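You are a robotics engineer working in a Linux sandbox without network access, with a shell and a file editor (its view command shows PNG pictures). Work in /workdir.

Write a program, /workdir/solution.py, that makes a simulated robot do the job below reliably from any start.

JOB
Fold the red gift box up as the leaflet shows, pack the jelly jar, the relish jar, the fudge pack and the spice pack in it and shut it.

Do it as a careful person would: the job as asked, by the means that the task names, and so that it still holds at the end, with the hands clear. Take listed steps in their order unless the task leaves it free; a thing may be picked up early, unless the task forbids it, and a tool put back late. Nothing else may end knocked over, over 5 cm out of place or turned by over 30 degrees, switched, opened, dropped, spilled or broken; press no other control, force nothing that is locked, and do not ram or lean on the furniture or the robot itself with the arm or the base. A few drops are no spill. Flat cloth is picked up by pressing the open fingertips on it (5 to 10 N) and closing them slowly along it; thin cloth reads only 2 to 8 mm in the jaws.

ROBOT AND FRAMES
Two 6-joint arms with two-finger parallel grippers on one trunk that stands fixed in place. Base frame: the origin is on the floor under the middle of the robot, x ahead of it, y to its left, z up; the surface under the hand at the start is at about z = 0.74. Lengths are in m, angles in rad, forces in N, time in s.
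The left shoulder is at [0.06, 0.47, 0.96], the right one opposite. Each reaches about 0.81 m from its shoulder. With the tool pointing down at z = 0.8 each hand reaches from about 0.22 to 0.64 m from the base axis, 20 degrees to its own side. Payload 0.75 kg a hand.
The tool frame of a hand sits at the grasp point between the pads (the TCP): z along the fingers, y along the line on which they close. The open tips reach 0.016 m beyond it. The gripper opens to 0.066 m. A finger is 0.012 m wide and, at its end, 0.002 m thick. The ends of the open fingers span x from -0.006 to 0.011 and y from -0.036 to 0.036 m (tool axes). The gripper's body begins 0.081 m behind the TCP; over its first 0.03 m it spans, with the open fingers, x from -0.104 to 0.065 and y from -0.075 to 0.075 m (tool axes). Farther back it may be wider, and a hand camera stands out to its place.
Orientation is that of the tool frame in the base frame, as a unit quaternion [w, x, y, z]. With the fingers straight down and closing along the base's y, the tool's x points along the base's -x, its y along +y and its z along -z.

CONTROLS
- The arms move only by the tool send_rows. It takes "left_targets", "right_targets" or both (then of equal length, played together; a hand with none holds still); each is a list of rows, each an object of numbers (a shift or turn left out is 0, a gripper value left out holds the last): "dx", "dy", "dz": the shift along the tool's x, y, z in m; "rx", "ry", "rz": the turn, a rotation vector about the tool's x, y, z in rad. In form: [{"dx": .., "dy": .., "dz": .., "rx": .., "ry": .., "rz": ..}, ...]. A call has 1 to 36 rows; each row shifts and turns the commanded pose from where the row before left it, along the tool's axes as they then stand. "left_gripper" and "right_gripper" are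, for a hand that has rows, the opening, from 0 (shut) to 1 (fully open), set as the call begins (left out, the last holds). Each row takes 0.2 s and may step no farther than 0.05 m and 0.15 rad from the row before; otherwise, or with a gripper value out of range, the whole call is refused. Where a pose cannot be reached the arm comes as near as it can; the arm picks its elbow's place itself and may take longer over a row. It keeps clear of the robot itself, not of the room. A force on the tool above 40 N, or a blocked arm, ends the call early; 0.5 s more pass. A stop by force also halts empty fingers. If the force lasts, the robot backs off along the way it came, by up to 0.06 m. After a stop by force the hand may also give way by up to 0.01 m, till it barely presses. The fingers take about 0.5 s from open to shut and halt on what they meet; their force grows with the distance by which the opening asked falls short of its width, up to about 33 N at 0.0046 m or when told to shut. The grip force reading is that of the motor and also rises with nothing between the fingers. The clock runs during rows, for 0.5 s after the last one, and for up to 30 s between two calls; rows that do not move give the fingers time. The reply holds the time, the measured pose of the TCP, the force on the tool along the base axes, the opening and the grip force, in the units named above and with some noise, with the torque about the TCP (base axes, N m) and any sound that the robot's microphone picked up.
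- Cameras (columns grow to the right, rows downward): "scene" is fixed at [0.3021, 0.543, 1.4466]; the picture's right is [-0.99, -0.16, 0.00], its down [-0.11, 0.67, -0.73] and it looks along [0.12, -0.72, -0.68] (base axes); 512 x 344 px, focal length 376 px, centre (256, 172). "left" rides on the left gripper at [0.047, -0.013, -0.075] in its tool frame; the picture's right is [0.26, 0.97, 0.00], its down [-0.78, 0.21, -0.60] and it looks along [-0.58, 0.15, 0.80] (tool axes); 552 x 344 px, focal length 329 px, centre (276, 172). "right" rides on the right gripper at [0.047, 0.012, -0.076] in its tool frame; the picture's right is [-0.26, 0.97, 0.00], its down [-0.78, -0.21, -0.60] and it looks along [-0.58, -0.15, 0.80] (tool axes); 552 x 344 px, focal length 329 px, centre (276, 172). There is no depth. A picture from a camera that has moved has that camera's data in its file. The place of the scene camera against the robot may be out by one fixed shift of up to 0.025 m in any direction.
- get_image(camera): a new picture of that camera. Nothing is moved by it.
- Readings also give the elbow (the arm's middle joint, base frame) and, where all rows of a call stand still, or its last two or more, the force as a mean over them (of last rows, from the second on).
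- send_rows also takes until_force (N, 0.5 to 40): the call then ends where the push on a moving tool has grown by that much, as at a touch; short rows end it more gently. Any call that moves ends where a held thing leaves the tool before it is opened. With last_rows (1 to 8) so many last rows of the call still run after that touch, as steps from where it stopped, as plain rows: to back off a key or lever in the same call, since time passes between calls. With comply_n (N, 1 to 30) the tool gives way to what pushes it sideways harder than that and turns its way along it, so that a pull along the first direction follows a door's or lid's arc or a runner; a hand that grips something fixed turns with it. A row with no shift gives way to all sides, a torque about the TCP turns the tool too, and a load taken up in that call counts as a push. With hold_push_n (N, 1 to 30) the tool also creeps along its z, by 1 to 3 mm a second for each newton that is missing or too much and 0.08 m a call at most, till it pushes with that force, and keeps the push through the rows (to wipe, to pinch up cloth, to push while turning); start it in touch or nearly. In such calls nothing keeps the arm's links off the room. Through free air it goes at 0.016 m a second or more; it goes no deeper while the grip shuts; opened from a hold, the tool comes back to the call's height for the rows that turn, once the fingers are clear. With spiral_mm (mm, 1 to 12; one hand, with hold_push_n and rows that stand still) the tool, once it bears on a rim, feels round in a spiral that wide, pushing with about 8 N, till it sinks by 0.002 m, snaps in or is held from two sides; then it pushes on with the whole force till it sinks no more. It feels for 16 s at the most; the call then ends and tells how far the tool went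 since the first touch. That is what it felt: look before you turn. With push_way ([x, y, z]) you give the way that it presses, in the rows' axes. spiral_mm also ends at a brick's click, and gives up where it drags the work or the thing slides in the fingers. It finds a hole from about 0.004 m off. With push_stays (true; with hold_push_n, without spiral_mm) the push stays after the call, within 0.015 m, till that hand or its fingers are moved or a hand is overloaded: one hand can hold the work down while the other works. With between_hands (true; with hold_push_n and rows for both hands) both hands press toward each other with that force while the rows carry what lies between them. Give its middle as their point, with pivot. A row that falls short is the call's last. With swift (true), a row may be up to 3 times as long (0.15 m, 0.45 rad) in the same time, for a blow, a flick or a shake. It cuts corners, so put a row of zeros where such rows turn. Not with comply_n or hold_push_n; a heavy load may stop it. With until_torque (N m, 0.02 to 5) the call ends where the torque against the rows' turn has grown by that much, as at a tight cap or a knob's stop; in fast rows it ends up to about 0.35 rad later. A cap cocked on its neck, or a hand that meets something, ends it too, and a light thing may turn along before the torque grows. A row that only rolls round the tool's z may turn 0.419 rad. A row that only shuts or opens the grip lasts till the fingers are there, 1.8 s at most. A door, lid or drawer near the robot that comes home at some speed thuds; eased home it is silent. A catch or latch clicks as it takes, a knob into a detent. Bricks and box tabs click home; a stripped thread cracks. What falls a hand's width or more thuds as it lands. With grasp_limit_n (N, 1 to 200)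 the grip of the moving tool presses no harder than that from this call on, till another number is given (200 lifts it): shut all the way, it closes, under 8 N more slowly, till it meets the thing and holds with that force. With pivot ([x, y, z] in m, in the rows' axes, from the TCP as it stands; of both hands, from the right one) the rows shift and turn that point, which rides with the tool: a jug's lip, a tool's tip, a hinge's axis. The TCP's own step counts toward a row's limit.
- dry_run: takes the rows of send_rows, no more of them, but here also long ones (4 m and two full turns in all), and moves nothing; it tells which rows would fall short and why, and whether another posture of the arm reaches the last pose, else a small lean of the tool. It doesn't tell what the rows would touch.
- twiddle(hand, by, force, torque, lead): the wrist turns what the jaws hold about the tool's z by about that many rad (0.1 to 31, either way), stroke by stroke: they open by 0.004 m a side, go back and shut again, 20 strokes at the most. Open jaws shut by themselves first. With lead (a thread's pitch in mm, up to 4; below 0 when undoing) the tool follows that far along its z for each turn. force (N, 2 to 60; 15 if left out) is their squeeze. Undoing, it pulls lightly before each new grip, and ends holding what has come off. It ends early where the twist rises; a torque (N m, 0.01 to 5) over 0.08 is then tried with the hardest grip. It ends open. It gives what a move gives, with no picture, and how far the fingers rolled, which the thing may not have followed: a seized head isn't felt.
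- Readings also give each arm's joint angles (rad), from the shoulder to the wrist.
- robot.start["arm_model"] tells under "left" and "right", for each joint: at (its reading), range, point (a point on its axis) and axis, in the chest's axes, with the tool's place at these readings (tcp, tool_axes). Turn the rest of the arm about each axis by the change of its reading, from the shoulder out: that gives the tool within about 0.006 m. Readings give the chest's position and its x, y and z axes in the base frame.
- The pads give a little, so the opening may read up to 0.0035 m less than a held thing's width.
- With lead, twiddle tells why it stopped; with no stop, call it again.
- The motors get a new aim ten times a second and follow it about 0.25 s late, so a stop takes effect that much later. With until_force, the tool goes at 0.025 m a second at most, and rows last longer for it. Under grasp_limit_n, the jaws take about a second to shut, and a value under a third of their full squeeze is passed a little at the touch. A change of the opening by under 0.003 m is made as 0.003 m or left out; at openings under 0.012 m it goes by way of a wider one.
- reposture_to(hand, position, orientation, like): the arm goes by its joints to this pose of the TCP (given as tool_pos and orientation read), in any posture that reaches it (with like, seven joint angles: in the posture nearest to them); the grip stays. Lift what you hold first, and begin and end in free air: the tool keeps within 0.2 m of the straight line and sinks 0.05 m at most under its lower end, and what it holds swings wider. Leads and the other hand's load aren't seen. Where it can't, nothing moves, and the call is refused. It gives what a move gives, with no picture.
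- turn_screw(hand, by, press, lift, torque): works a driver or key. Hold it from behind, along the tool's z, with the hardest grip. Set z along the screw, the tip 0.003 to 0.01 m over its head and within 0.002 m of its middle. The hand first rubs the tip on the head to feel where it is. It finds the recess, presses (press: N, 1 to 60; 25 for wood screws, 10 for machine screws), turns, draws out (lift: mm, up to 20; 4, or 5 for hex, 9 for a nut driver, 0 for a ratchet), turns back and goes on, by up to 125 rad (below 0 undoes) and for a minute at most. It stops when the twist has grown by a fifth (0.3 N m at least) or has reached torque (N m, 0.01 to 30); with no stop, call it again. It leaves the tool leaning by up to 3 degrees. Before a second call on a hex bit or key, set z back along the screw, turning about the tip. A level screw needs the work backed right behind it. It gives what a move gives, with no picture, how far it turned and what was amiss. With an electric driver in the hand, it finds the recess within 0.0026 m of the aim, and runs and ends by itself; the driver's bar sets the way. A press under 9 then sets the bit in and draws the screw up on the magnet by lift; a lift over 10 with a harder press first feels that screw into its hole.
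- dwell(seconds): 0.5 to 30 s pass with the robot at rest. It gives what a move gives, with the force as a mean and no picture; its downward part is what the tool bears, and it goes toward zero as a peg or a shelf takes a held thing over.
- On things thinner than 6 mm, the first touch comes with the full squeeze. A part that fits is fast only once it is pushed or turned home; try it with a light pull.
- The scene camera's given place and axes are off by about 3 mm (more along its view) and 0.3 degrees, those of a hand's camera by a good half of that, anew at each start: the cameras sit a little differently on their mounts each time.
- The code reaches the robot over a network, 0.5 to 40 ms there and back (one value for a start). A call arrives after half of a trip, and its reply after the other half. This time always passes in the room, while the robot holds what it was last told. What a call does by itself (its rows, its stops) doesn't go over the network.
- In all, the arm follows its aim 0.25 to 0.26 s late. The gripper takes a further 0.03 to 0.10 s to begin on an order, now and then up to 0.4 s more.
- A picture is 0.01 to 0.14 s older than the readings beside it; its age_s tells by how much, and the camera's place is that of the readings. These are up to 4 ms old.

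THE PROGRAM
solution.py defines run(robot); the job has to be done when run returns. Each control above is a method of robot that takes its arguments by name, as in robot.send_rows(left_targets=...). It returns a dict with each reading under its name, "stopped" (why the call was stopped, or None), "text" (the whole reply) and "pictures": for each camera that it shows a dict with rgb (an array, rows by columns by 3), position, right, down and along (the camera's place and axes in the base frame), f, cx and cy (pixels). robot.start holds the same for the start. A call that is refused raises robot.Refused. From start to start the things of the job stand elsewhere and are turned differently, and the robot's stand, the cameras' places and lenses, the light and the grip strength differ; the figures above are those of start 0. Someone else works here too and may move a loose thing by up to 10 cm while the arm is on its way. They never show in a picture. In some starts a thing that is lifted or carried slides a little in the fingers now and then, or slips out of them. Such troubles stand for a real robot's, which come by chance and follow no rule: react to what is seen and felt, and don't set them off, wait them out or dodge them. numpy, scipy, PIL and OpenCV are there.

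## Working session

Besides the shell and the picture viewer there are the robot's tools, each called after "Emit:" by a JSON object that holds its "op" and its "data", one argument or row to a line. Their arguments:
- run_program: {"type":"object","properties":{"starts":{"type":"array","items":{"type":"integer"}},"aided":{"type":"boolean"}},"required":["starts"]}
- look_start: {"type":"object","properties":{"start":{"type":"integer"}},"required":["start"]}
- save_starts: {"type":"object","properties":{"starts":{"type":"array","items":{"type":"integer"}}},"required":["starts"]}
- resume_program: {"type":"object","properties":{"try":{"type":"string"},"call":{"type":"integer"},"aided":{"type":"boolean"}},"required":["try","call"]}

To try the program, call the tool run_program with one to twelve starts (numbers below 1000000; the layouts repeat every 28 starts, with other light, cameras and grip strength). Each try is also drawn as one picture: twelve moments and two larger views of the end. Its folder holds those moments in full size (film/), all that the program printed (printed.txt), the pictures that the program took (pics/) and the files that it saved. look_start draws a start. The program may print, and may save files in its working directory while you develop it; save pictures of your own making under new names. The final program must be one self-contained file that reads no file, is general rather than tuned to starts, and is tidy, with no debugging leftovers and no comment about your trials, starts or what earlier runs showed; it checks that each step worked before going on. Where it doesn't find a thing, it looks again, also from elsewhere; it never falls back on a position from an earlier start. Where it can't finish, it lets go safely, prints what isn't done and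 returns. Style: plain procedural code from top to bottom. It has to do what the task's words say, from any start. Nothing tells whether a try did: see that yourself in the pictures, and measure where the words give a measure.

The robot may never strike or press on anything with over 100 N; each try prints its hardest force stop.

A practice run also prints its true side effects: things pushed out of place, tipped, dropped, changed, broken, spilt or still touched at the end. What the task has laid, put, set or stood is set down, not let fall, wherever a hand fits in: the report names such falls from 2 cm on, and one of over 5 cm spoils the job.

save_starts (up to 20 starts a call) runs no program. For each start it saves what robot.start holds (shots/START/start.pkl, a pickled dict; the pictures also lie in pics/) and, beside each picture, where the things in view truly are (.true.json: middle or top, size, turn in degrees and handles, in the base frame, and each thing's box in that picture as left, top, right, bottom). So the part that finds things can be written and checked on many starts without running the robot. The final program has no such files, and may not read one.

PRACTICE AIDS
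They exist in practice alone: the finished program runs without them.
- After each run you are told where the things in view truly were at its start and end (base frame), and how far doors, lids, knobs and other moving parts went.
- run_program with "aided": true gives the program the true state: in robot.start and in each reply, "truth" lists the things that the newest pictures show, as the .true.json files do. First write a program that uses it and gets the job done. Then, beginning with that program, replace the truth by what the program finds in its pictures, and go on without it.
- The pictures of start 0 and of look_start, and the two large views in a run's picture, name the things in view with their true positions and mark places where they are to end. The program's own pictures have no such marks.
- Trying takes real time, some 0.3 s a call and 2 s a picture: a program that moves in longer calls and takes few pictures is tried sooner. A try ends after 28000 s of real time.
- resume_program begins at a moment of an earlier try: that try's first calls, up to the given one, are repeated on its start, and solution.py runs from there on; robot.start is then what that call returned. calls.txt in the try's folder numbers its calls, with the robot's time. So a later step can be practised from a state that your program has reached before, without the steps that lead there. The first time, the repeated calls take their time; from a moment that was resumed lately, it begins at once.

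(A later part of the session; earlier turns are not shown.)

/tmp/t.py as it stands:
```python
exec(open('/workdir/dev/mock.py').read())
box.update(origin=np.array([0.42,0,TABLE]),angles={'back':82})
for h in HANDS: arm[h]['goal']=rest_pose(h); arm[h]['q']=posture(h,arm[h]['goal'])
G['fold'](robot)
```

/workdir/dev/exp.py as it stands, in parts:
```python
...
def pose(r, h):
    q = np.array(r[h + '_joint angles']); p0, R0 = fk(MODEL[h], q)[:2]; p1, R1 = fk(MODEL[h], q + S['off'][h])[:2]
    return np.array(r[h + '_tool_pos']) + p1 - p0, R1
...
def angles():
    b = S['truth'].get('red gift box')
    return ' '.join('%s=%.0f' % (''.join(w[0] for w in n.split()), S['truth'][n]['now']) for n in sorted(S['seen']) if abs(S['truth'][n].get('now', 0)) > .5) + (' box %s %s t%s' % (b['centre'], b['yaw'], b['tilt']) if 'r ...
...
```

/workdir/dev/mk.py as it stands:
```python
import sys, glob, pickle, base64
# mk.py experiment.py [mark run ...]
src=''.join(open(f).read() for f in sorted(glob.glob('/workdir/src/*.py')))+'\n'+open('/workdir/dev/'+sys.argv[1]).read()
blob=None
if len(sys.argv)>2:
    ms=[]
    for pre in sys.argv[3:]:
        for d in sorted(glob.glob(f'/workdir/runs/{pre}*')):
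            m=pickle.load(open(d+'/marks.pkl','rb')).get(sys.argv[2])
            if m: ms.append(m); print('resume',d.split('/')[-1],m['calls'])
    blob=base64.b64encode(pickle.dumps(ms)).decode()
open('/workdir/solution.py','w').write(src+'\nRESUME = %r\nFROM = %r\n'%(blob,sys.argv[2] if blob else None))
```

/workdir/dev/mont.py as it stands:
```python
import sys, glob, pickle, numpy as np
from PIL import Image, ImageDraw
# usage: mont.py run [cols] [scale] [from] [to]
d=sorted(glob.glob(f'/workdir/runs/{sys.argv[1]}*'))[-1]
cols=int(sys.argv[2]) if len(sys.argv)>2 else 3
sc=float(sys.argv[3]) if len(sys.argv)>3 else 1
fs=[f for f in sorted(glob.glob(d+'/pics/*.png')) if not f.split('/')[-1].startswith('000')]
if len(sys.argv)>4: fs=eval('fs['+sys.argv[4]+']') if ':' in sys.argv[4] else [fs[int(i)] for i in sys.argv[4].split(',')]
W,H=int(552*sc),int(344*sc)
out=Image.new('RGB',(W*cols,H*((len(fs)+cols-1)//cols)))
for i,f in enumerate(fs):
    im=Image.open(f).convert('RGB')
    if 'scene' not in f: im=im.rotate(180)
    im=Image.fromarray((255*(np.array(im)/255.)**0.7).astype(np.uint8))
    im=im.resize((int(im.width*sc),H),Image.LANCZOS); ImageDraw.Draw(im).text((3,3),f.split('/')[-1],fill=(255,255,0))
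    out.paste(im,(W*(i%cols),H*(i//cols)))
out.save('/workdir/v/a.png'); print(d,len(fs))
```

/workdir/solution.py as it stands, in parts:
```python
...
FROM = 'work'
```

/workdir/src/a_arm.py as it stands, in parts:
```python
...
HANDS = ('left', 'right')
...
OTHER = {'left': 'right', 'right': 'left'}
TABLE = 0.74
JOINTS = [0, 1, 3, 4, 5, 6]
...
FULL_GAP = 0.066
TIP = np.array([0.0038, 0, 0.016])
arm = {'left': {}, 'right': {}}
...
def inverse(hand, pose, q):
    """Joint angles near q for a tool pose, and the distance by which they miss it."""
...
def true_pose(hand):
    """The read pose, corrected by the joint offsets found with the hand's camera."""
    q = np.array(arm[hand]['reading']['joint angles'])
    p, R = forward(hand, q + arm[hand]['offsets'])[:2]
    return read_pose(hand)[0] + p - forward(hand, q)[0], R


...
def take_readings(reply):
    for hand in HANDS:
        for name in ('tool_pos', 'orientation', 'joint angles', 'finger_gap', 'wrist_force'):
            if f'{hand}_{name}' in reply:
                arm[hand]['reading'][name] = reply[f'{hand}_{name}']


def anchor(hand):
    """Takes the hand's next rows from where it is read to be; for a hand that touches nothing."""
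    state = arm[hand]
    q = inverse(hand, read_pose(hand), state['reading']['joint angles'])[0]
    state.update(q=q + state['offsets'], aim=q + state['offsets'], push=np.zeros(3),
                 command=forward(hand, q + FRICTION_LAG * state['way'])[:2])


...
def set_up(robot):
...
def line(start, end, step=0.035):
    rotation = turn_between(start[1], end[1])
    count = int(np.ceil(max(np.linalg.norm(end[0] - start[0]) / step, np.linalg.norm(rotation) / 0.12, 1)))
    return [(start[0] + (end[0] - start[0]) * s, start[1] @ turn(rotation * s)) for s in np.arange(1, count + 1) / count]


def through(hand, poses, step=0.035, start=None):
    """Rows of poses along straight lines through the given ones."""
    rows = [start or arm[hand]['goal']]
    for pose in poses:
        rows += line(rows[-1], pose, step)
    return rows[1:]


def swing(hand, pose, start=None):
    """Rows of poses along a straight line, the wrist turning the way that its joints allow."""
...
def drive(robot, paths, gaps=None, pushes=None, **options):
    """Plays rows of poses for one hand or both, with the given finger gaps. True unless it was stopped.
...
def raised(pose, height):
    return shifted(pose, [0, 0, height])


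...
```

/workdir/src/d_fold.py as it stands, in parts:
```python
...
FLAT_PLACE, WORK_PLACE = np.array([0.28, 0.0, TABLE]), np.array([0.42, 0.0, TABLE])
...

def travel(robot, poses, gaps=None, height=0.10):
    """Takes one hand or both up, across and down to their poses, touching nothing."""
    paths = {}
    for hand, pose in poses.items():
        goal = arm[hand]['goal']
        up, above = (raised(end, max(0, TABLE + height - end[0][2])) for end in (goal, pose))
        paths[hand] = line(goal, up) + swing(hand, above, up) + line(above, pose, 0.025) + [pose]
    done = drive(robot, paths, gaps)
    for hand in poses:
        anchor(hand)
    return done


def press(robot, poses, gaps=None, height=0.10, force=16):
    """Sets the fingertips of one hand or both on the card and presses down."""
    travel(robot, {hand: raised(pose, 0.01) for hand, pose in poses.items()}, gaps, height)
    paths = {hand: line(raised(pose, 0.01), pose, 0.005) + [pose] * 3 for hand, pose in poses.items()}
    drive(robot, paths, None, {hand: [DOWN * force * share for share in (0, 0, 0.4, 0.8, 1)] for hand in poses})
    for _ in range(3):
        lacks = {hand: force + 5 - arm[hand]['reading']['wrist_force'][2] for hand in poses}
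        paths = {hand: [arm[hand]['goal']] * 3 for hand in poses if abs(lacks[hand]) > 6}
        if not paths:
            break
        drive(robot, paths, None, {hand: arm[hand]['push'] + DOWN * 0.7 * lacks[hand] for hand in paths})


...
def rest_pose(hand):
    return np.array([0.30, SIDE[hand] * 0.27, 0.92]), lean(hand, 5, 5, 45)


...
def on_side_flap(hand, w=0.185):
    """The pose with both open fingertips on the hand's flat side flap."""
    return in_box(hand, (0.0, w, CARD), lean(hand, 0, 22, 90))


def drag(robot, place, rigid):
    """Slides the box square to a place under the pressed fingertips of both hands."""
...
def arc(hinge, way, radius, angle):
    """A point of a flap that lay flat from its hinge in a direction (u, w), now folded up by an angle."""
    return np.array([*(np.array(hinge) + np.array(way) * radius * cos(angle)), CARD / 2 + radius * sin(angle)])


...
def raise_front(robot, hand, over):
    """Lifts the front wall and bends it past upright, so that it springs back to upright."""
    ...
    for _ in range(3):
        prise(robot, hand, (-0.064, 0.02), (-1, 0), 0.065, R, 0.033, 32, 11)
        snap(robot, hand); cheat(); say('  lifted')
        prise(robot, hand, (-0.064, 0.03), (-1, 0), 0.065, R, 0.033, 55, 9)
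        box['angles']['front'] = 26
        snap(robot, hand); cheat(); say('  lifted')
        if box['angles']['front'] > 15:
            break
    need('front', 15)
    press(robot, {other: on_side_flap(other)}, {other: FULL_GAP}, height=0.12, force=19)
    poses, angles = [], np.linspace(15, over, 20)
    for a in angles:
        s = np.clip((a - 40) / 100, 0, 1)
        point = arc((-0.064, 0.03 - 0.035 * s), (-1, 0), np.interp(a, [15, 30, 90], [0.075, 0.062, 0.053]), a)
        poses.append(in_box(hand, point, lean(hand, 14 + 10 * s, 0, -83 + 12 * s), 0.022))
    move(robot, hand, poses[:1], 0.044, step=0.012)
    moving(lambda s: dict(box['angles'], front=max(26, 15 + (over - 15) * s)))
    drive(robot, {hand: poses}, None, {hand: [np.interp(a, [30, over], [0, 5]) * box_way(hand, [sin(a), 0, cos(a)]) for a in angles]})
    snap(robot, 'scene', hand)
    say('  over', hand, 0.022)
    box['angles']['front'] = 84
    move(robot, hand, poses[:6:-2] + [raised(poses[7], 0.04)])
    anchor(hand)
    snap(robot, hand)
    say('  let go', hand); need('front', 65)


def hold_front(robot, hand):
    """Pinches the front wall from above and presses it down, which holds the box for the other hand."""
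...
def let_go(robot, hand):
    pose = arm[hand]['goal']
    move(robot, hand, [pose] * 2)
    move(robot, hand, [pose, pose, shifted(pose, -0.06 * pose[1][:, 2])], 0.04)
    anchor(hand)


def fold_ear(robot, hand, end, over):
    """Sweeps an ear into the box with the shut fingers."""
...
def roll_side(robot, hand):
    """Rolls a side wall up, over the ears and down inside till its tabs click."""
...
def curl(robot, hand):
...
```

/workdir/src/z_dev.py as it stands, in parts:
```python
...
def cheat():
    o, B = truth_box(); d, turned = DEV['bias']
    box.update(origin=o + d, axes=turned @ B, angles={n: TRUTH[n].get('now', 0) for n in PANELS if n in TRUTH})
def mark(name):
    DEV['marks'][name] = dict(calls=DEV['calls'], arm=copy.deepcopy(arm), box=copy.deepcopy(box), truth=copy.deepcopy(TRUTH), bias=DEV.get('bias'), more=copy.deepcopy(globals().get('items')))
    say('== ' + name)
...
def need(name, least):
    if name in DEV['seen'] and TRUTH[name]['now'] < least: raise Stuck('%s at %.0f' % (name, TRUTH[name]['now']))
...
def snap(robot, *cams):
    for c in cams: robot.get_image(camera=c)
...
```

```bash
cd /workdir; cat > /tmp/m2.py <<'EOF'
import sys,pickle,glob,numpy as np
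np.set_printoptions(precision=1,suppress=True,linewidth=220)
G={}; exec(''.join(open(f).read() for f in sorted(glob.glob('/workdir/src/[ab]*.py'))),G); globals().update({k:v for k,v in G.items() if not k.startswith('__')})
class Fake:
    def __init__(s): s.start=pickle.load(open('/workdir/shots/%d/start.pkl'%(int(sys.argv[1].split('start')[1])%28),'rb'))
set_up(Fake())
d=glob.glob('/workdir/runs/'+sys.argv[1])[0]; h=sys.argv[2]
for m in pickle.load(open(d+'/moves.pkl','rb')):
    if not int(sys.argv[3])<=m['n']<=int(sys.argv[4]): continue
    r=m['r']; take_readings(r); arm[h]['offsets']=m['off'][h]; p,R=true_pose(h); g=m['goal'][h]
    q=np.array(r[h+'_joint angles']); qc=inverse(h,m['cmd'][h],q)[0]
    print(m['n'],'tip',(p+R@TIP)*1000,'err',(p+R@TIP-g[0]-g[1]@TIP)*1000,'qc-q',((qc-q)*1000)[JOINTS].round(),'F',np.array(r[h+'_wrist_force']).round())
EOF
python3 /tmp/m2.py 023_start3 left 57 84
```

```text
58 tip [414.4  37.  854.3] err [ 0.1  1.2 -5.2] qc-q [ 2.  4. -7.  9.  2.  3.] F [-8.  7.  4.]
59 tip [415.4  25.5 749.6] err [ 1.   1.5 -3.4] qc-q [  3.   7.  -4.  14.   2. -11.] F [-6.  7.  6.]
60 tip [414.3  23.5 744.1] err [-0.2 -0.5  1.1] qc-q [  3.  49.  25. -29.  -9.  10.] F [ 0.  2. 24.]
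62 tip [414.3  23.5 744. ] err [-0.1 -0.5  1. ] qc-q [  3.  49.  25. -34.  -9.  12.] F [-1.  2. 24.]
63 tip [414.3  23.5 744. ] err [-0.1 -0.5  1. ] qc-q [  3.  49.  25. -34.  -9.  12.] F [-0.  1. 24.]
64 tip [414.6  23.5 743.9] err [ 0.1 -0.5  0.9] qc-q [ 53.  53.  34. -29.  11.  -2.] F [ 4.  3. 21.]
65 tip [415.   22.8 744.1] err [ 0.6 -1.2  1.1] qc-q [ 38.  44.  29. -31.   3.  11.] F [11. -3. 18.]
67 tip [414.9  22.9 744.2] err [ 0.5 -1.1  1.2] qc-q [ -2.  23.  17. -24.  -9.  12.] F [ 0.  0. 13.]
69 tip [415.   22.8 744.2] err [ 0.6 -1.2  1.2] qc-q [ -2.  23.  17. -24.  -9.  12.] F [ 1.  1. 14.]
70 tip [415.   22.8 744.2] err [ 0.6 -1.2  1.2] qc-q [ -2.  23.  17. -24.  -9.  12.] F [ 0.  0. 14.]
71 tip [415.1  23.  744.1] err [ 0.7 -0.9  1.1] qc-q [ 44.  50.  33. -41.   8.  16.] F [12. -4. 18.]
72 tip [415.1  23.  744.2] err [ 0.7 -1.   1.2] qc-q [  7.  30.  18. -22.  -6.   3.] F [-0.  3. 17.]
74 tip [415.1  23.1 744.2] err [ 0.7 -0.8  1.2] qc-q [ -2.  25.  17. -15.  -8.  -6.] F [-5.  4. 14.]
76 tip [411.9 164.  841.6] err [-1.7 -1.  -2.4] qc-q [ -1. -17.  -2. -26.   8.  14.] F [11. -7. -6.]
77 tip [415.8 181.5 751.6] err [ 0.  -1.4 -1.4] qc-q [ -3.   7.   7. -15.   2.   5.] F [ 1. -0.  4.]
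78 tip [414.6 183.7 743.8] err [-1.2  0.7  0.8] qc-q [ -1.  42.  17. -17.  -5.   4.] F [ 2. -1. 24.]
79 tip [414.6 183.7 743.7] err [-1.2  0.7  0.7] qc-q [ -1.  42.  17. -17.  -5.   6.] F [ 2. -1. 23.]
80 tip [414.6 183.7 743.8] err [-1.2  0.7  0.8] qc-q [ -1.  44.  17. -17.  -3.   6.] F [-0. -1. 22.]
83 tip [414.6 183.7 743.8] err [-1.2  0.7  0.8] qc-q [ -1.  44.  17. -17.  -3.   6.] F [ 1. -1. 24.]
```

```bash
cd /workdir; python3 - <<'EOF'
s=open('src/d_fold.py').read()
i=s.index('def travel('); j=s.index('def press(')
s=s[:i]+'''def travel(robot, poses, gaps=None, height=0.10):
    """Takes one hand or both up, across and down to their poses, touching nothing."""
    def clear(pose):
        return raised(pose, max(0, TABLE + height - pose[0][2]))
    low = {hand: through(hand, [clear(arm[hand]['goal'])], 0.025) for hand in poses if arm[hand]['goal'][0][2] < TABLE + height - 0.005}
    if low:
        drive(robot, low)
    done = drive(robot, {hand: swing(hand, clear(pose)) + line(clear(pose), pose, 0.025) + [pose] for hand, pose in poses.items()}, gaps)
    for hand in poses:
        anchor(hand)
    return done


'''+s[j:]
s=s.replace("poses, angles = [], np.linspace(15, over, 20)","poses, angles = [], np.r_[4, 4, np.linspace(10, over, 20)]")
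s=s.replace("""    for a in angles:
        s = np.clip((a - 40) / 100, 0, 1)
        point = arc((-0.064, 0.03 - 0.035 * s), (-1, 0), np.interp(a, [15, 30, 90], [0.075, 0.062, 0.053]), a)""","""    for a, radius in zip(angles, np.r_[0.074, 0.064, np.interp(angles[2:], [10, 90], [0.058, 0.053])]):
        s = np.clip((a - 40) / 100, 0, 1)
        point = arc((-0.064, 0.03 - 0.035 * s), (-1, 0), radius, a)""")
s=s.replace("poses[:6:-2] + [raised(poses[7], 0.04)]","poses[:10:-2] + [raised(poses[10], 0.04)]")
s=s.replace("    need('front', 15)\n","    need('front', 15); mark('front lifted')\n    bend_front(robot, hand, over)\n\n\ndef bend_front(robot, hand, over):\n    other = OTHER[hand]\n")
open('src/d_fold.py','w').write(s)
EOF
cat > dev/e12.py <<'EOF'
def experiment(robot):
    snap(robot, 'scene'); cheat()
    fold(robot)
def fold(robot):
    stages = ['work', 'front lifted', 'front', 'left ears', 'right ears', 'right lifted', 'right', 'left lifted', 'left']
    at = stages.index(FROM or 'work')
    if at < 1:
        press(robot, {h: on_side_flap(h) for h in HANDS}, dict.fromkeys(HANDS, FULL_GAP), force=14); cheat(); drag(robot, WORK_PLACE, True); snap(robot, 'scene'); cheat()
        raise_front(robot, 'right', 158)
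    if at == 1: bend_front(robot, 'right', 158)
    if at < 2: cheat(); mark('front')
    if at < 3:
        hold_front(robot, 'right'); travel(robot, {'left': rest_pose('left')}); snap(robot, 'scene'); cheat()
        for end in ('back', 'front'): fold_ear(robot, 'left', end, 125); cheat()
        mark('left ears')
    if at < 4:
        let_go(robot, 'right'); travel(robot, {'right': rest_pose('right')}, height=0.14); snap(robot, 'scene'); cheat()
        hold_front(robot, 'left'); snap(robot, 'scene'); cheat()
        for end in ('back', 'front'): fold_ear(robot, 'right', end, 125); cheat()
        mark('right ears')
    if at < 5: roll_side(robot, 'right')
    if at == 5: curl(robot, 'right')
    if at < 6: mark('right')
EOF
python3 dev/mk.py e12.py; python3 /tmp/t.py | grep -A1 '?' | head -30; python3 dev/mk.py e12.py work 018
```

```text
   ? 5 rows hands rail/rail 14@2
29s   butt
   ? 6 rows hands rail/rail 14@0
31s   up
--
   ? 15 rows left cam/left wing 4@14
82s   over
   ? 6 rows left cam/left wing 4@0
83s   let go
--
   ? 15 rows right cam/right wing 4@14
121s   over
   ? 6 rows right cam/right wing 4@0
122s   let go
resume 018_start26 51
resume 018_start3 51
```

Emit:
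{"op": "resume_program", "data": {
  "try": "018_start3",
  "call": 51,
  "aided": true
}}

```text
start 3: the program ran to its end; ended at 280 s after 128 calls; force stops 0; side effects: gift box front is still touched; picture: runs/024_start3/film.png
truly, at the start (base frame, m): red gift box middle [0.305, -0.045, 0.741], turned -96.0 degrees; jelly jar middle [0.422, 0.243, 0.76], turned 3.0 degrees; red gift box inside top [0.309, -0.046, 0.743], turned -96.0 degrees; relish jar middle [0.455, -0.271, 0.76], turned 12.0 degrees; fudge pack middle [0.574, 0.194, 0.75], turned 5.0 degrees; spice pack middle [0.546, -0.253, 0.75], turned -39.0 degrees; red gift box right outer wall middle [0.291, -0.176, 0.741], turned to 0.0 degrees (shut 90.0, open 0.0); red gift box right back ear middle [0.386, -0.179, 0.741], turned to 0.0 degrees (shut 90.0, open 0.0); red gift box right wall top middle [0.287, -0.211, 0.741], turned to 0.0 degrees (shut 90.0, open 0.0); red gift box back wall middle [0.401, -0.056, 0.741], turned to -0.0 degrees (shut 90.0, open 0.0); red gift box right inner wall middle [0.283, -0.246, 0.741], turned to 0.0 degrees (shut 90.0, open 0.0); red gift box left wall top middle [0.323, 0.121, 0.741], turned to 0.0 degrees (shut 90.0, open 0.0); red gift box left inner wall middle [0.327, 0.156, 0.741], turned to 0.0 degrees (shut 90.0, open 0.0); red gift box left outer wall middle [0.319, 0.085, 0.741], turned to 0.0 degrees (shut 90.0, open 0.0); red gift box right front ear middle [0.197, -0.158, 0.741], turned to -0.0 degrees (shut 90.0, open 0.0); red gift box front wall middle [0.209, -0.035, 0.741], turned to 0.0 degrees (shut 90.0, open 0.0)
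truly, at the end (base frame, m): red gift box middle [0.437, 0.013, 0.742], turned -83.0 degrees; jelly jar middle [0.413, 0.269, 0.761], turned -174.0 degrees; red gift box inside top [0.441, 0.013, 0.743], turned -83.0 degrees; relish jar middle [0.466, -0.241, 0.762], turned 89.0 degrees; spice pack middle [0.544, -0.253, 0.75], turned -39.0 degrees; red gift box left front ear middle [0.384, 0.115, 0.775], turned to 65.1 degrees (shut 90.0, open 0.0); red gift box right front ear middle [0.409, -0.098, 0.775], turned to 64.3 degrees (shut 90.0, open 0.0); red gift box front wall middle [0.371, 0.005, 0.774], turned to 84.6 degrees (shut 90.0, open 0.0); red gift box right outer wall middle [0.453, -0.117, 0.742], turned to 0.2 degrees (shut 90.0, open 0.0); red gift box left outer wall middle [0.422, 0.143, 0.742], turned to 0.1 degrees (shut 90.0, open 0.0); red gift box right back ear middle [0.501, -0.087, 0.78], turned to 65.6 degrees (shut 90.0, open 0.0); red gift box right inner wall middle [0.459, -0.174, 0.768], turned to 54.1 degrees (shut 90.0, open 0.0); red gift box right wall top middle [0.457, -0.153, 0.742], turned to 1.7 degrees (shut 90.0, open 0.0); red gift box left back ear middle [0.476, 0.125, 0.78], turned to 66.0 degrees (shut 90.0, open 0.0); red gift box back wall middle [0.513, 0.022, 0.772], turned to 68.1 degrees (shut 90.0, open 0.0); red gift box right lid wing middle [0.561, -0.085, 0.861], turned to 0.8 degrees (shut 90.0, open 0.0)
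truly, parts that move: red gift box right outer wall turns from 90 (shut) to 0 (open) degrees: 0 at the start, -0.1 to 12.4 on the way, 0.2 at the end; red gift box right back ear turns from 90 (shut) to 0 (open) degrees: 0 at the start, -1.5 to 129.3 on the way, 65.6 at the end; red gift box right wall top turns from 90 (shut) to 0 (open) degrees: 0 at the start, -0.3 to 15.7 on the way, 1.7 at the end; red gift box back wall turns from 90 (shut) to 0 (open) degrees: -0 at the start, -0 to 74.5 on the way, 68.1 at the end; red gift box right inner wall turns from 90 (shut) to 0 (open) degrees: 0 at the start, 0 to 107.4 on the way, 54.1 at the end; red gift box left wall top turns from 90 (shut) to 0 (open) degrees: 0 at the start, -0.9 to 0 on the way, -0.3 at the end; red gift box left inner wall turns from 90 (shut) to 0 (open) degrees: 0 at the start, 0 to 1 on the way, 0.2 at the end; red gift box left outer wall turns from 90 (shut) to 0 (open) degrees: 0 at the start, -0.4 to 0.4 on the way, 0.1 at the end
y3 t0
138 246s   over [-26.7  72.4  27.5] g0.0 [-7. -7.  4.] front=83 back=68 lfe=65 lbe=66 rfe=128 rbe=66 | 433 5 742 y3 t0
141 248s   let go [-28.4 141.3  82.4] g0.0 [10.  8. -6.] front=83 back=68 lfe=65 lbe=66 rfe=64 rbe=66 | 433 5 742 y3 t0
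141 248s == right ears front=83 back=68 lfe=65 lbe=66 rfe=64 rbe=66 | 433 5 742 y3 t0
144 255s   butt [-41.1 238.4   0.5] g66.1 [-11. -21.  19.] front=83 back=68 lfe=65 lbe=66 rfe=64 rbe=66 | 428 1 742 y3 t0
146 257s   up [-34.9 208.6  54.9] g66.1 [ -9. -12.   6.] front=84 back=68 lfe=65 lbe=66 rfe=64 rbe=66 rt=16 ri=37 | 430 5 741 y4 t0
149 259s   lifted [-41.  212.6  46.5] g65.9 [11.  6. -5.] front=84 back=68 lfe=65 lbe=66 rfe=64 rbe=66 ri=14 | 430 5 742 y4 t0
149 259s == right lifted front=84 back=68 lfe=65 lbe=66 rfe=64 rbe=66 ri=14 | 430 5 742 y4 t0
153 264s   up [  0.1 217.   34.2] g0.0 [ -2. -16.   1.] front=85 back=68 lfe=65 lbe=66 rfe=64 rbe=66 rt=5 ri=30 | 437 13 742 y7 t0
155 266s   up [-18.6 124.9  59. ] g0.0 [-8. -8.  3.] front=85 back=68 lfe=65 lbe=66 rfe=64 rbe=66 ro=12 rt=13 ri=107 | 438 15 742 y8 t0
157 267s   up [-19.2 107.3  65.9] g0.0 [-8. -7.  1.] front=85 back=68 lfe=65 lbe=66 rfe=64 rbe=67 rt=2 ri=78 | 438 15 742 y8 t0
160 269s   over [-22.4  85.6  82.5] g65.5 [ 1.  2. -8.] front=85 back=68 lfe=65 lbe=66 rfe=64 rbe=66 rt=2 ri=54 | 438 15 742 y8 t0
162 270s   over [-22.3  62.2  85.3] g65.5 [-8. -8.  3.] front=85 back=68 lfe=65 lbe=66 rfe=64 rbe=66 rt=2 ri=54 | 438 15 742 y8 t0
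164 272s   down 0 [-21.6  46.6  67.3] g61.6 [-7. -7.  4.] front=85 back=68 lfe=65 lbe=66 rfe=71 rbe=66 rt=2 ri=54 | 438 15 742 y8 t0
166 273s   down 20 [-22.7  47.1  51.6] g55.6 [ -8. -10.   2.] front=85 back=68 lfe=65 lbe=66 rfe=72 rbe=66 rt=2 ri=54 | 438 15 742 y8 t0
168 274s   down 40 [-22.1  55.3  37.8] g45.5 [-9. -9.  2.] front=85 back=68 lfe=65 lbe=66 rfe=71 rbe=66 rt=2 ri=54 | 438 15 742 y8 t0
170 275s   down 60 [-21.   68.6  27.1] g33.7 [ -8. -10.   3.] front=85 back=68 lfe=65 lbe=66 rfe=69 rbe=66 rt=2 ri=54 | 438 15 742 y8 t0
172 276s   down 75 [-21.5  79.4  21.9] g21.8 [ -8. -11.   3.] front=85 back=68 lfe=65 lbe=66 rfe=69 rbe=66 rt=2 ri=54 | 438 15 742 y8 t0
175 277s   pinched [-23.7  90.4  22.2] g2.0 [10. 15.  0.] front=85 back=68 lfe=65 lbe=66 rfe=85 rbe=66 rt=2 ri=54 | 438 13 742 y7 t0
179 280s   let go [-35.8  94.6  76.5] g40.0 [ 7.  8. -6.] front=85 back=68 lfe=65 lbe=66 rfe=64 rbe=66 rt=2 ri=54 | 437 13 742 y7 t0
179 280s == right front=85 back=68 lfe=65 lbe=66 rfe=64 rbe=66 rt=2 ri=54 | 437 13 742 y7 t0
```

```bash
cd /workdir; head -28 runs/024_start3/printed.txt | cut -c1-140; python3 dev/mont.py 024_start3 3 0.8 "8,12,13,18,23,25,26,27,29"
```

```text
56 115s     dragged [ 20.8 187.2   3.4] g65.5 [-17.   7.  23.] back=77? lbe=6 | 420 1 742 y0 t0
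56 115s     dragged [ 17.5 183.9   4. ] g65.7 [-16.  -8.  21.] back=77? lbe=6 | 420 1 742 y0 t0
67 139s   butt [-127.7   23.4   -1.2] g66.1 [-18. -10.  13.] back=74 lbe=6 | 422 1 741 y0 t0
69 141s   up [-123.6   24.6   20.5] g66.1 [ -8.   4. -11.] front=20 back=74 lbe=6 | 423 1 741 y1 t0
71 143s   lifted front=4 back=74 lbe=6 | 423 0 741 y1 t0
74 147s   butt [-126.3   35.7   -1. ] g66.1 [-17. -15.   8.] front=4 back=74 lbe=6 | 424 1 741 y1 t0
76 149s   up [-108.7   35.1   42.3] g66.1 [-6. -7. -5.] front=45 back=74 lbe=6 | 424 0 741 y1 t0
78 150s   lifted front=18 back=74 lbe=6 | 424 0 741 y1 t0
78 150s == front lifted front=18 back=74 lbe=6 | 424 0 741 y1 t0
86 169s   over [-10.2  -2.4  33.9] g44.8 [-15. -20.  22.] front=142 back=73 lfe=-8? lbe=6 rfe=-8 | 434 6 741 y4 t0
88 171s   let go [-59.2  12.   97.5] g43.9 [ 2.  5. -6.] front=74 back=73 lfe=-8? lbe=6 | 434 6 742 y4 t0
88 171s == front front=74 back=73 lfe=-8? lbe=6 | 434 6 742 y4 t0
93 178s   holds [-67.8  45.9  38.9] g2.0 [ 4.  3. 13.] front=84 back=73 lfe=-8? lbe=6 | 434 6 741 y4 t0
101 194s   over [36.4 70.4 29.2] g0.0 [-8.  7.  6.] front=83 back=69 lbe=132 | 434 5 741 y4 t0
104 196s   let go [ 27.7 163.9  66.2] g0.0 [ 9. -4. -9.] front=83 back=69 lbe=66 | 434 5 742 y4 t0
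110 206s   over [-29.1  72.1  28.5] g0.0 [-9.  9.  4.] front=83 back=69 lfe=129 lbe=66 | 434 5 742 y4 t0
113 208s   let go [-27.4 139.6  84.4] g0.0 [ 9. -8. -5.] front=83 back=69 lfe=65 lbe=66 | 434 5 742 y4 t0
113 208s == left ears front=83 back=69 lfe=65 lbe=66 | 434 5 742 y4 t0
123 222s   holds [-69.   46.3  37.1] g2.0 [ 6. -5.  9.] front=83 back=68 lfe=65 lbe=66 | 434 4 742 y3 t0
129 235s   over [38.4 70.1 28.6] g0.0 [-9. -6.  4.] front=83 back=68 lfe=65 lbe=66 rbe=129 | 433 4 741 y3 t0
132 237s   let go [ 31.3 165.4  66.6] g0.0 [10.  4. -8.] front=83 back=68? lfe=65 lbe=66 rbe=66 | 433 5 742 y3 t0
138 246s   over [-26.7  72.4  27.5] g0.0 [-7. -7.  4.] front=83 back=68 lfe=65 lbe=66 rfe=128 rbe=66 | 433 5 742 y3 t0
141 248s   let go [-28.4 141.3  82.4] g0.0 [10.  8. -6.] front=83 back=68 lfe=65 lbe=66 rfe=64 rbe=66 | 433 5 742 y3 t0
141 248s == right ears front=83 back=68 lfe=65 lbe=66 rfe=64 rbe=66 | 433 5 742 y3 t0
144 255s   butt [-41.1 238.4   0.5] g66.1 [-11. -21.  19.] front=83 back=68 lfe=65 lbe=66 rfe=64 rbe=66 | 428 1 742 y3 t0
146 257s   up [-34.9 208.6  54.9] g66.1 [ -9. -12.   6.] front=84 back=68 lfe=65 lbe=66 rfe=64 rbe=66 rt=16 ri=37 | 430 5 741 y4 t0
149 259s   lifted [-41.  212.6  46.5] g65.9 [11.  6. -5.] front=84 back=68 lfe=65 lbe=66 rfe=64 rbe=66 ri=14 | 430 5 742 y4 t0
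149 259s == right lifted front=84 back=68 lfe=65 lbe=66 rfe=64 rbe=66 ri=14 | 430 5 742 y4 t0
/workdir/runs/024_start3 9
```

View /workdir/v/a.png

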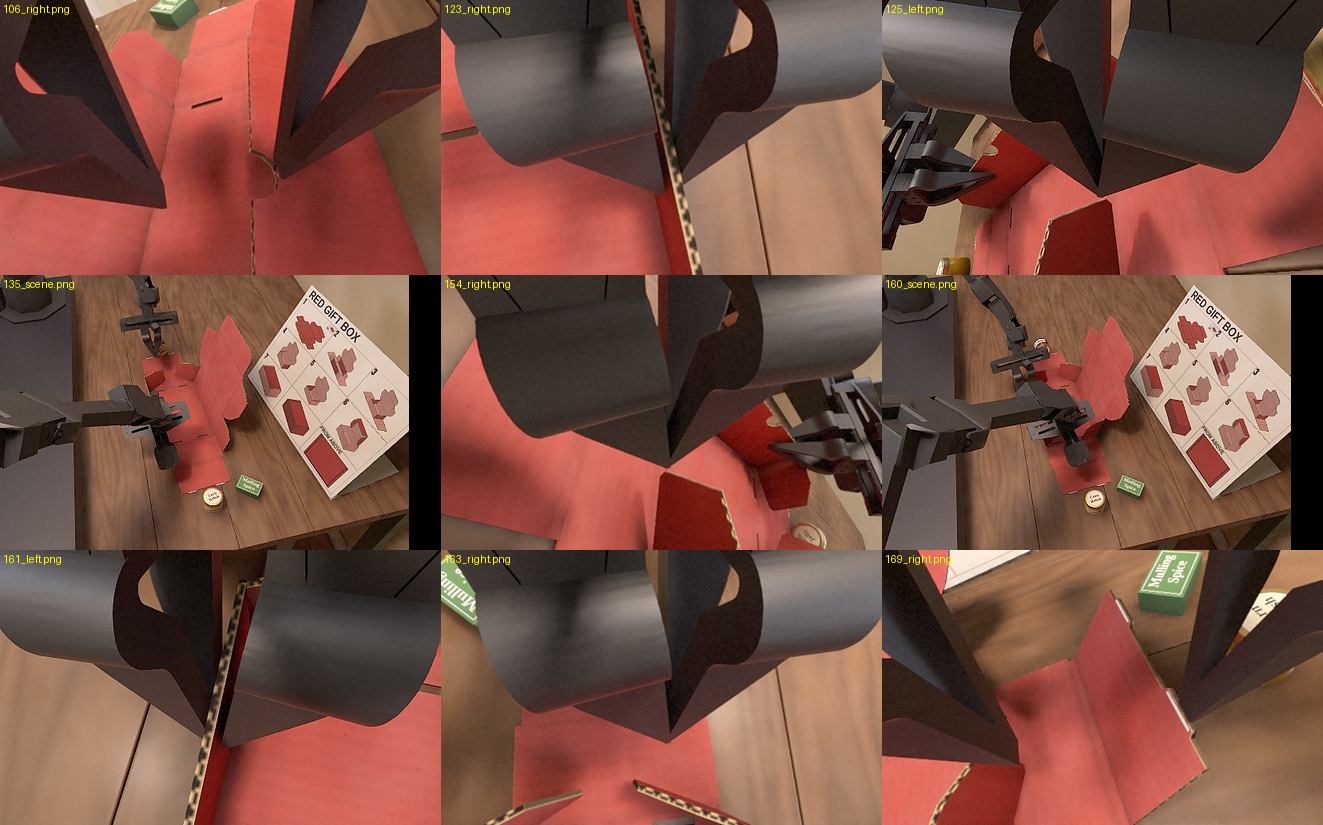

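```bash
cd /workdir; wc -l src/*.py dev/*.py; cat src/a_arm.py
```

```text
  253 src/a_arm.py
  254 src/b_see.py
  269 src/d_fold.py
   71 src/z_dev.py
   45 dev/cal1.py
   20 dev/cal2.py
   48 dev/cal3.py
   55 dev/cal4.py
    6 dev/cal5.py
   49 dev/design.py
    9 dev/e10.py
   24 dev/e11.py
   23 dev/e12.py
   19 dev/e2.py
   19 dev/e3.py
   24 dev/e4.py
   27 dev/e5.py
   25 dev/e6.py
   26 dev/e7.py
   21 dev/e8.py
   10 dev/e9.py
  100 dev/exp.py
   53 dev/geo.py
   40 dev/kin.py
   18 dev/lay.py
   12 dev/mk.py
   59 dev/mock.py
   21 dev/model.py
   17 dev/mont.py
   37 dev/rect.py
   13 dev/top.py
   86 dev/vis.py
 1753 total
"""Folds the roll-end gift box, packs two jars and two packs in it and shuts it.

Box frame: the origin is under the middle of the floor, u points to the lid, v to the left, z up.
Moves for one hand are written with w, the distance toward that hand's own side, so they serve both.
"""
import cv2
import numpy as np
from scipy.spatial.transform import Rotation

HANDS = ('left', 'right')
SIDE = {'left': 1, 'right': -1}
OTHER = {'left': 'right', 'right': 'left'}
TABLE = 0.74
JOINTS = [0, 1, 3, 4, 5, 6]
FRICTION_LAG = np.array([2.8, 12, 0, 6, 2.8, 3, 3.3]) / 1000
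STIFFNESS = np.array([70, 315, 300, 60, 115, 30])
FULL_GAP = 0.066
TIP = np.array([0.0038, 0, 0.016])

arm = {'left': {}, 'right': {}}
box = {'origin': None, 'axes': None, 'angles': {}}


class Stuck(Exception):
    """A step could not be done."""


# ---------------------------------------------------------------- geometry

def turn(vector):
    return cv2.Rodrigues(np.asarray(vector, float))[0]


def turn_between(R0, R1):
    return Rotation.from_matrix(R0.T @ R1).as_rotvec()


def unit(vector):
    return np.asarray(vector, float) / np.linalg.norm(vector)


def axes_from(z, y):
    z = unit(z)
    y = unit(y - z * np.dot(y, z))
    return np.column_stack([np.cross(y, z), y, z])


def yawed(degrees):
    return turn([0, 0, np.radians(degrees)])


def sin(degrees):
    return np.sin(np.radians(degrees))


def cos(degrees):
    return np.cos(np.radians(degrees))


def lean(hand, ahead, inward, yaw=0):
    """Tool axes: pointing down and so many degrees ahead and inward, the hand's back yawed inward."""
    side = SIDE[hand]
    return axes_from([sin(ahead) / cos(ahead), -side * sin(inward) / cos(inward), -1], yawed(-side * yaw)[:, 1])


def at_tip(point, R, finger=0.0):
    """Tool pose that puts the fingertip lying `finger` along the tool's y at a point."""
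    return np.asarray(point, float) - R @ (TIP + [0, finger, 0]), R


def in_box(hand, point, R, finger=0.0):
    """Like at_tip, for (u, w, z) and axes in the box frame; finger > 0 is the one on the hand's own side."""
    side = SIDE[hand]
    return at_tip(box['origin'] + box['axes'] @ (np.array(point) * [1, side, 1]), box['axes'] @ R, side * finger)


# ---------------------------------------------------------------- arms

def forward(hand, q):
    """Tool position and axes, and a point and the direction of each joint's axis."""
    model = arm[hand]['model']
    R, shift, points, axes = np.eye(3), arm[hand]['chest'], [], []
    for j in JOINTS:
        axis, point = unit(model['axis'][j]), np.array(model['point'][j])
        points.append(R @ point + shift)
        axes.append(R @ axis)
        step = turn(axis * (q[j] - model['at'][j]))
        R, shift = R @ step, shift + R @ (point - step @ point)
    return R @ model['tcp'] + shift, R @ arm[hand]['tool_axes'], np.array(points), np.array(axes)


def inverse(hand, pose, q):
    """Joint angles near q for a tool pose, and the distance by which they miss it."""
    q = np.array(q, float)
    low, high = np.array(arm[hand]['model']['range']).T
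    for _ in range(60):
        p, R, points, axes = forward(hand, q)
        miss = np.r_[pose[0] - p, 0.2 * R @ turn_between(R, pose[1])]
        if np.linalg.norm(miss) < 2e-5:
            break
        J = np.hstack([np.cross(axes, p - points), 0.2 * axes]).T
        step = J.T @ np.linalg.solve(J @ J.T + 1e-5 * np.eye(6), miss)
        q[JOINTS] += step * min(1, 0.3 / np.abs(step).max())
        q = np.clip(q, low + 0.03 * (high > low), high - 0.03 * (high > low))
    return q, np.linalg.norm(miss)


def posture(hand, pose):
    """Joint angles for a pose with the elbow up and the wrist bent down; None if there are none."""
    for roll in (0.0, 1.8, -1.8):
        q, miss = inverse(hand, pose, [0.7, 0.4, 0, 1.3, 0, 1.2, roll])
        if miss < 0.001 and q[5] > 0 and abs(q[4]) < 2.3:
            return q
    return None


def read_pose(hand):
    reading = arm[hand]['reading']
    return np.array(reading['tool_pos']), Rotation.from_quat(np.roll(reading['orientation'], -1)).as_matrix()


def true_pose(hand):
    """The read pose, corrected by the joint offsets found with the hand's camera."""
    q = np.array(arm[hand]['reading']['joint angles'])
    p, R = forward(hand, q + arm[hand]['offsets'])[:2]
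    return read_pose(hand)[0] + p - forward(hand, q)[0], R


def tip_in_box(hand, finger=0.0):
    p, R = true_pose(hand)
    side = SIDE[hand]
    return box['axes'].T @ (p + R @ (TIP + [0, side * finger, 0]) - box['origin']) * [1, side, 1]


def gap(hand):
    return arm[hand]['reading']['finger_gap']


def take_readings(reply):
    for hand in HANDS:
        for name in ('tool_pos', 'orientation', 'joint angles', 'finger_gap', 'wrist_force'):
            if f'{hand}_{name}' in reply:
                arm[hand]['reading'][name] = reply[f'{hand}_{name}']


def anchor(hand):
    """Takes the hand's next rows from where it is read to be; for a hand that touches nothing."""
    state = arm[hand]
    q = inverse(hand, read_pose(hand), state['reading']['joint angles'])[0]
    state.update(q=q + state['offsets'], aim=q + state['offsets'], push=np.zeros(3),
                 command=forward(hand, q + FRICTION_LAG * state['way'])[:2])


def restart_from_reading(hand):
    arm[hand].update(way=np.zeros(7), goal=true_pose(hand))
    anchor(hand)


def set_up(robot):
    for hand in HANDS:
        model = robot.start['arm_model'][hand]
        arm[hand].update(model=model, chest=np.array(robot.start['chest position']), reading={}, offsets=np.zeros(7),
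                         tool_axes=Rotation.from_matrix(np.array(model['tool_axes']).T).as_matrix(), mount=np.zeros(6))
    take_readings(robot.start)
    for hand in HANDS:
        restart_from_reading(hand)


def line(start, end, step=0.035):
    rotation = turn_between(start[1], end[1])
    count = int(np.ceil(max(np.linalg.norm(end[0] - start[0]) / step, np.linalg.norm(rotation) / 0.12, 1)))
    return [(start[0] + (end[0] - start[0]) * s, start[1] @ turn(rotation * s)) for s in np.arange(1, count + 1) / count]


def through(hand, poses, step=0.035, start=None):
    """Rows of poses along straight lines through the given ones."""
    rows = [start or arm[hand]['goal']]
    for pose in poses:
        rows += line(rows[-1], pose, step)
    return rows[1:]


def swing(hand, pose, start=None):
    """Rows of poses along a straight line, the wrist turning the way that its joints allow."""
    start = start or arm[hand]['goal']
    q0, q1 = inverse(hand, start, arm[hand]['q'])[0], posture(hand, pose)
    if q1 is None:
        raise Stuck(f'the {hand} hand cannot reach {np.round(pose[0], 2)}')
    shares = np.linspace(0, 1, 61)
    fine = [(start[0] + (pose[0] - start[0]) * s, forward(hand, q0 + (q1 - q0) * s)[1]) for s in shares]
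    cost = np.cumsum([0] + [max(np.linalg.norm(b[0] - a[0]) / 0.04, np.linalg.norm(turn_between(a[1], b[1])) / 0.12, 1e-6)
                            for a, b in zip(fine, fine[1:])])
    marks = np.interp(np.linspace(0, cost[-1], int(np.ceil(cost[-1])) + 1)[1:-1], cost, shares)
    return [(start[0] + (pose[0] - start[0]) * s, forward(hand, q0 + (q1 - q0) * s)[1]) for s in marks] + [pose]


def rows_for(hand, poses, pushes):
    """Rows for true poses: the joint offsets are taken out, and the joints' friction and give under the push are led."""
    state, rows = arm[hand], []
    for pose, push in zip(poses, pushes):
        q = inverse(hand, pose, state['q'])[0]
        points, axes = forward(hand, q)[2:]
        aim = q.copy()
        aim[JOINTS] += np.cross(axes, pose[0] + pose[1] @ TIP - points) @ push / STIFFNESS
        state['way'] = np.clip(state['way'] + (aim - state['aim']) / 0.0015, -1, 1)
        p0, R0 = state['command']
        p, R = forward(hand, aim - state['offsets'] + FRICTION_LAG * state['way'])[:2]
        shift, rotation = R0.T @ (p - p0), turn_between(R0, R)
        share = min(1, 0.0495 / (np.linalg.norm(shift) + 1e-9), 0.149 / (np.linalg.norm(rotation) + 1e-9))
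        rows.append(dict(zip(('dx', 'dy', 'dz', 'rx', 'ry', 'rz'), (share * np.r_[shift, rotation]).tolist())))
        state.update(q=q, aim=aim, goal=pose, push=push, command=(p0 + R0 @ shift * share, R0 @ turn(rotation * share)))
    return rows


def drive(robot, paths, gaps=None, pushes=None, **options):
    """Plays rows of poses for one hand or both, with the given finger gaps. True unless it was stopped.
    A hand's push is the force that it is to exert: one for each row, or one that it takes up over the first three."""
    count = max(len(poses) for poses in paths.values())
    forces = {}
    for hand in paths:
        push, held = np.array((pushes or {}).get(hand, (0, 0, 0)), float), arm[hand]['push']
        forces[hand] = list(push) if push.ndim == 2 else [held + (push - held) * share for share in np.linspace(0, 1, min(count, 3) + 1)[1:]]
    for first in range(0, count, 36):
        call, part = dict(options), slice(first, min(count, first + 36))
        for hand, poses in paths.items():
            call[hand + '_targets'] = rows_for(hand, (poses + poses[-1:] * count)[part], (forces[hand] + forces[hand][-1:] * count)[part])
            if gaps and hand in gaps and first == 0:
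                call[hand + '_gripper'] = float(np.clip(gaps[hand] / FULL_GAP, 0, 1))
        reply = robot.send_rows(**call)
        take_readings(reply)
        if reply['stopped'] or 'reach' in reply['text']:
            for hand in paths:
                restart_from_reading(hand)
            if reply['stopped']:
                return False
    return True


def move(robot, hand, poses, opening=None, step=0.035, push=(0, 0, 0), **options):
    return drive(robot, {hand: through(hand, poses, step)}, None if opening is None else {hand: opening}, {hand: push}, **options)


def shifted(pose, shift):
    return pose[0] + shift, pose[1]


def raised(pose, height):
    return shifted(pose, [0, 0, height])


def wait(robot, seconds):
    take_readings(robot.dwell(seconds=seconds))
```

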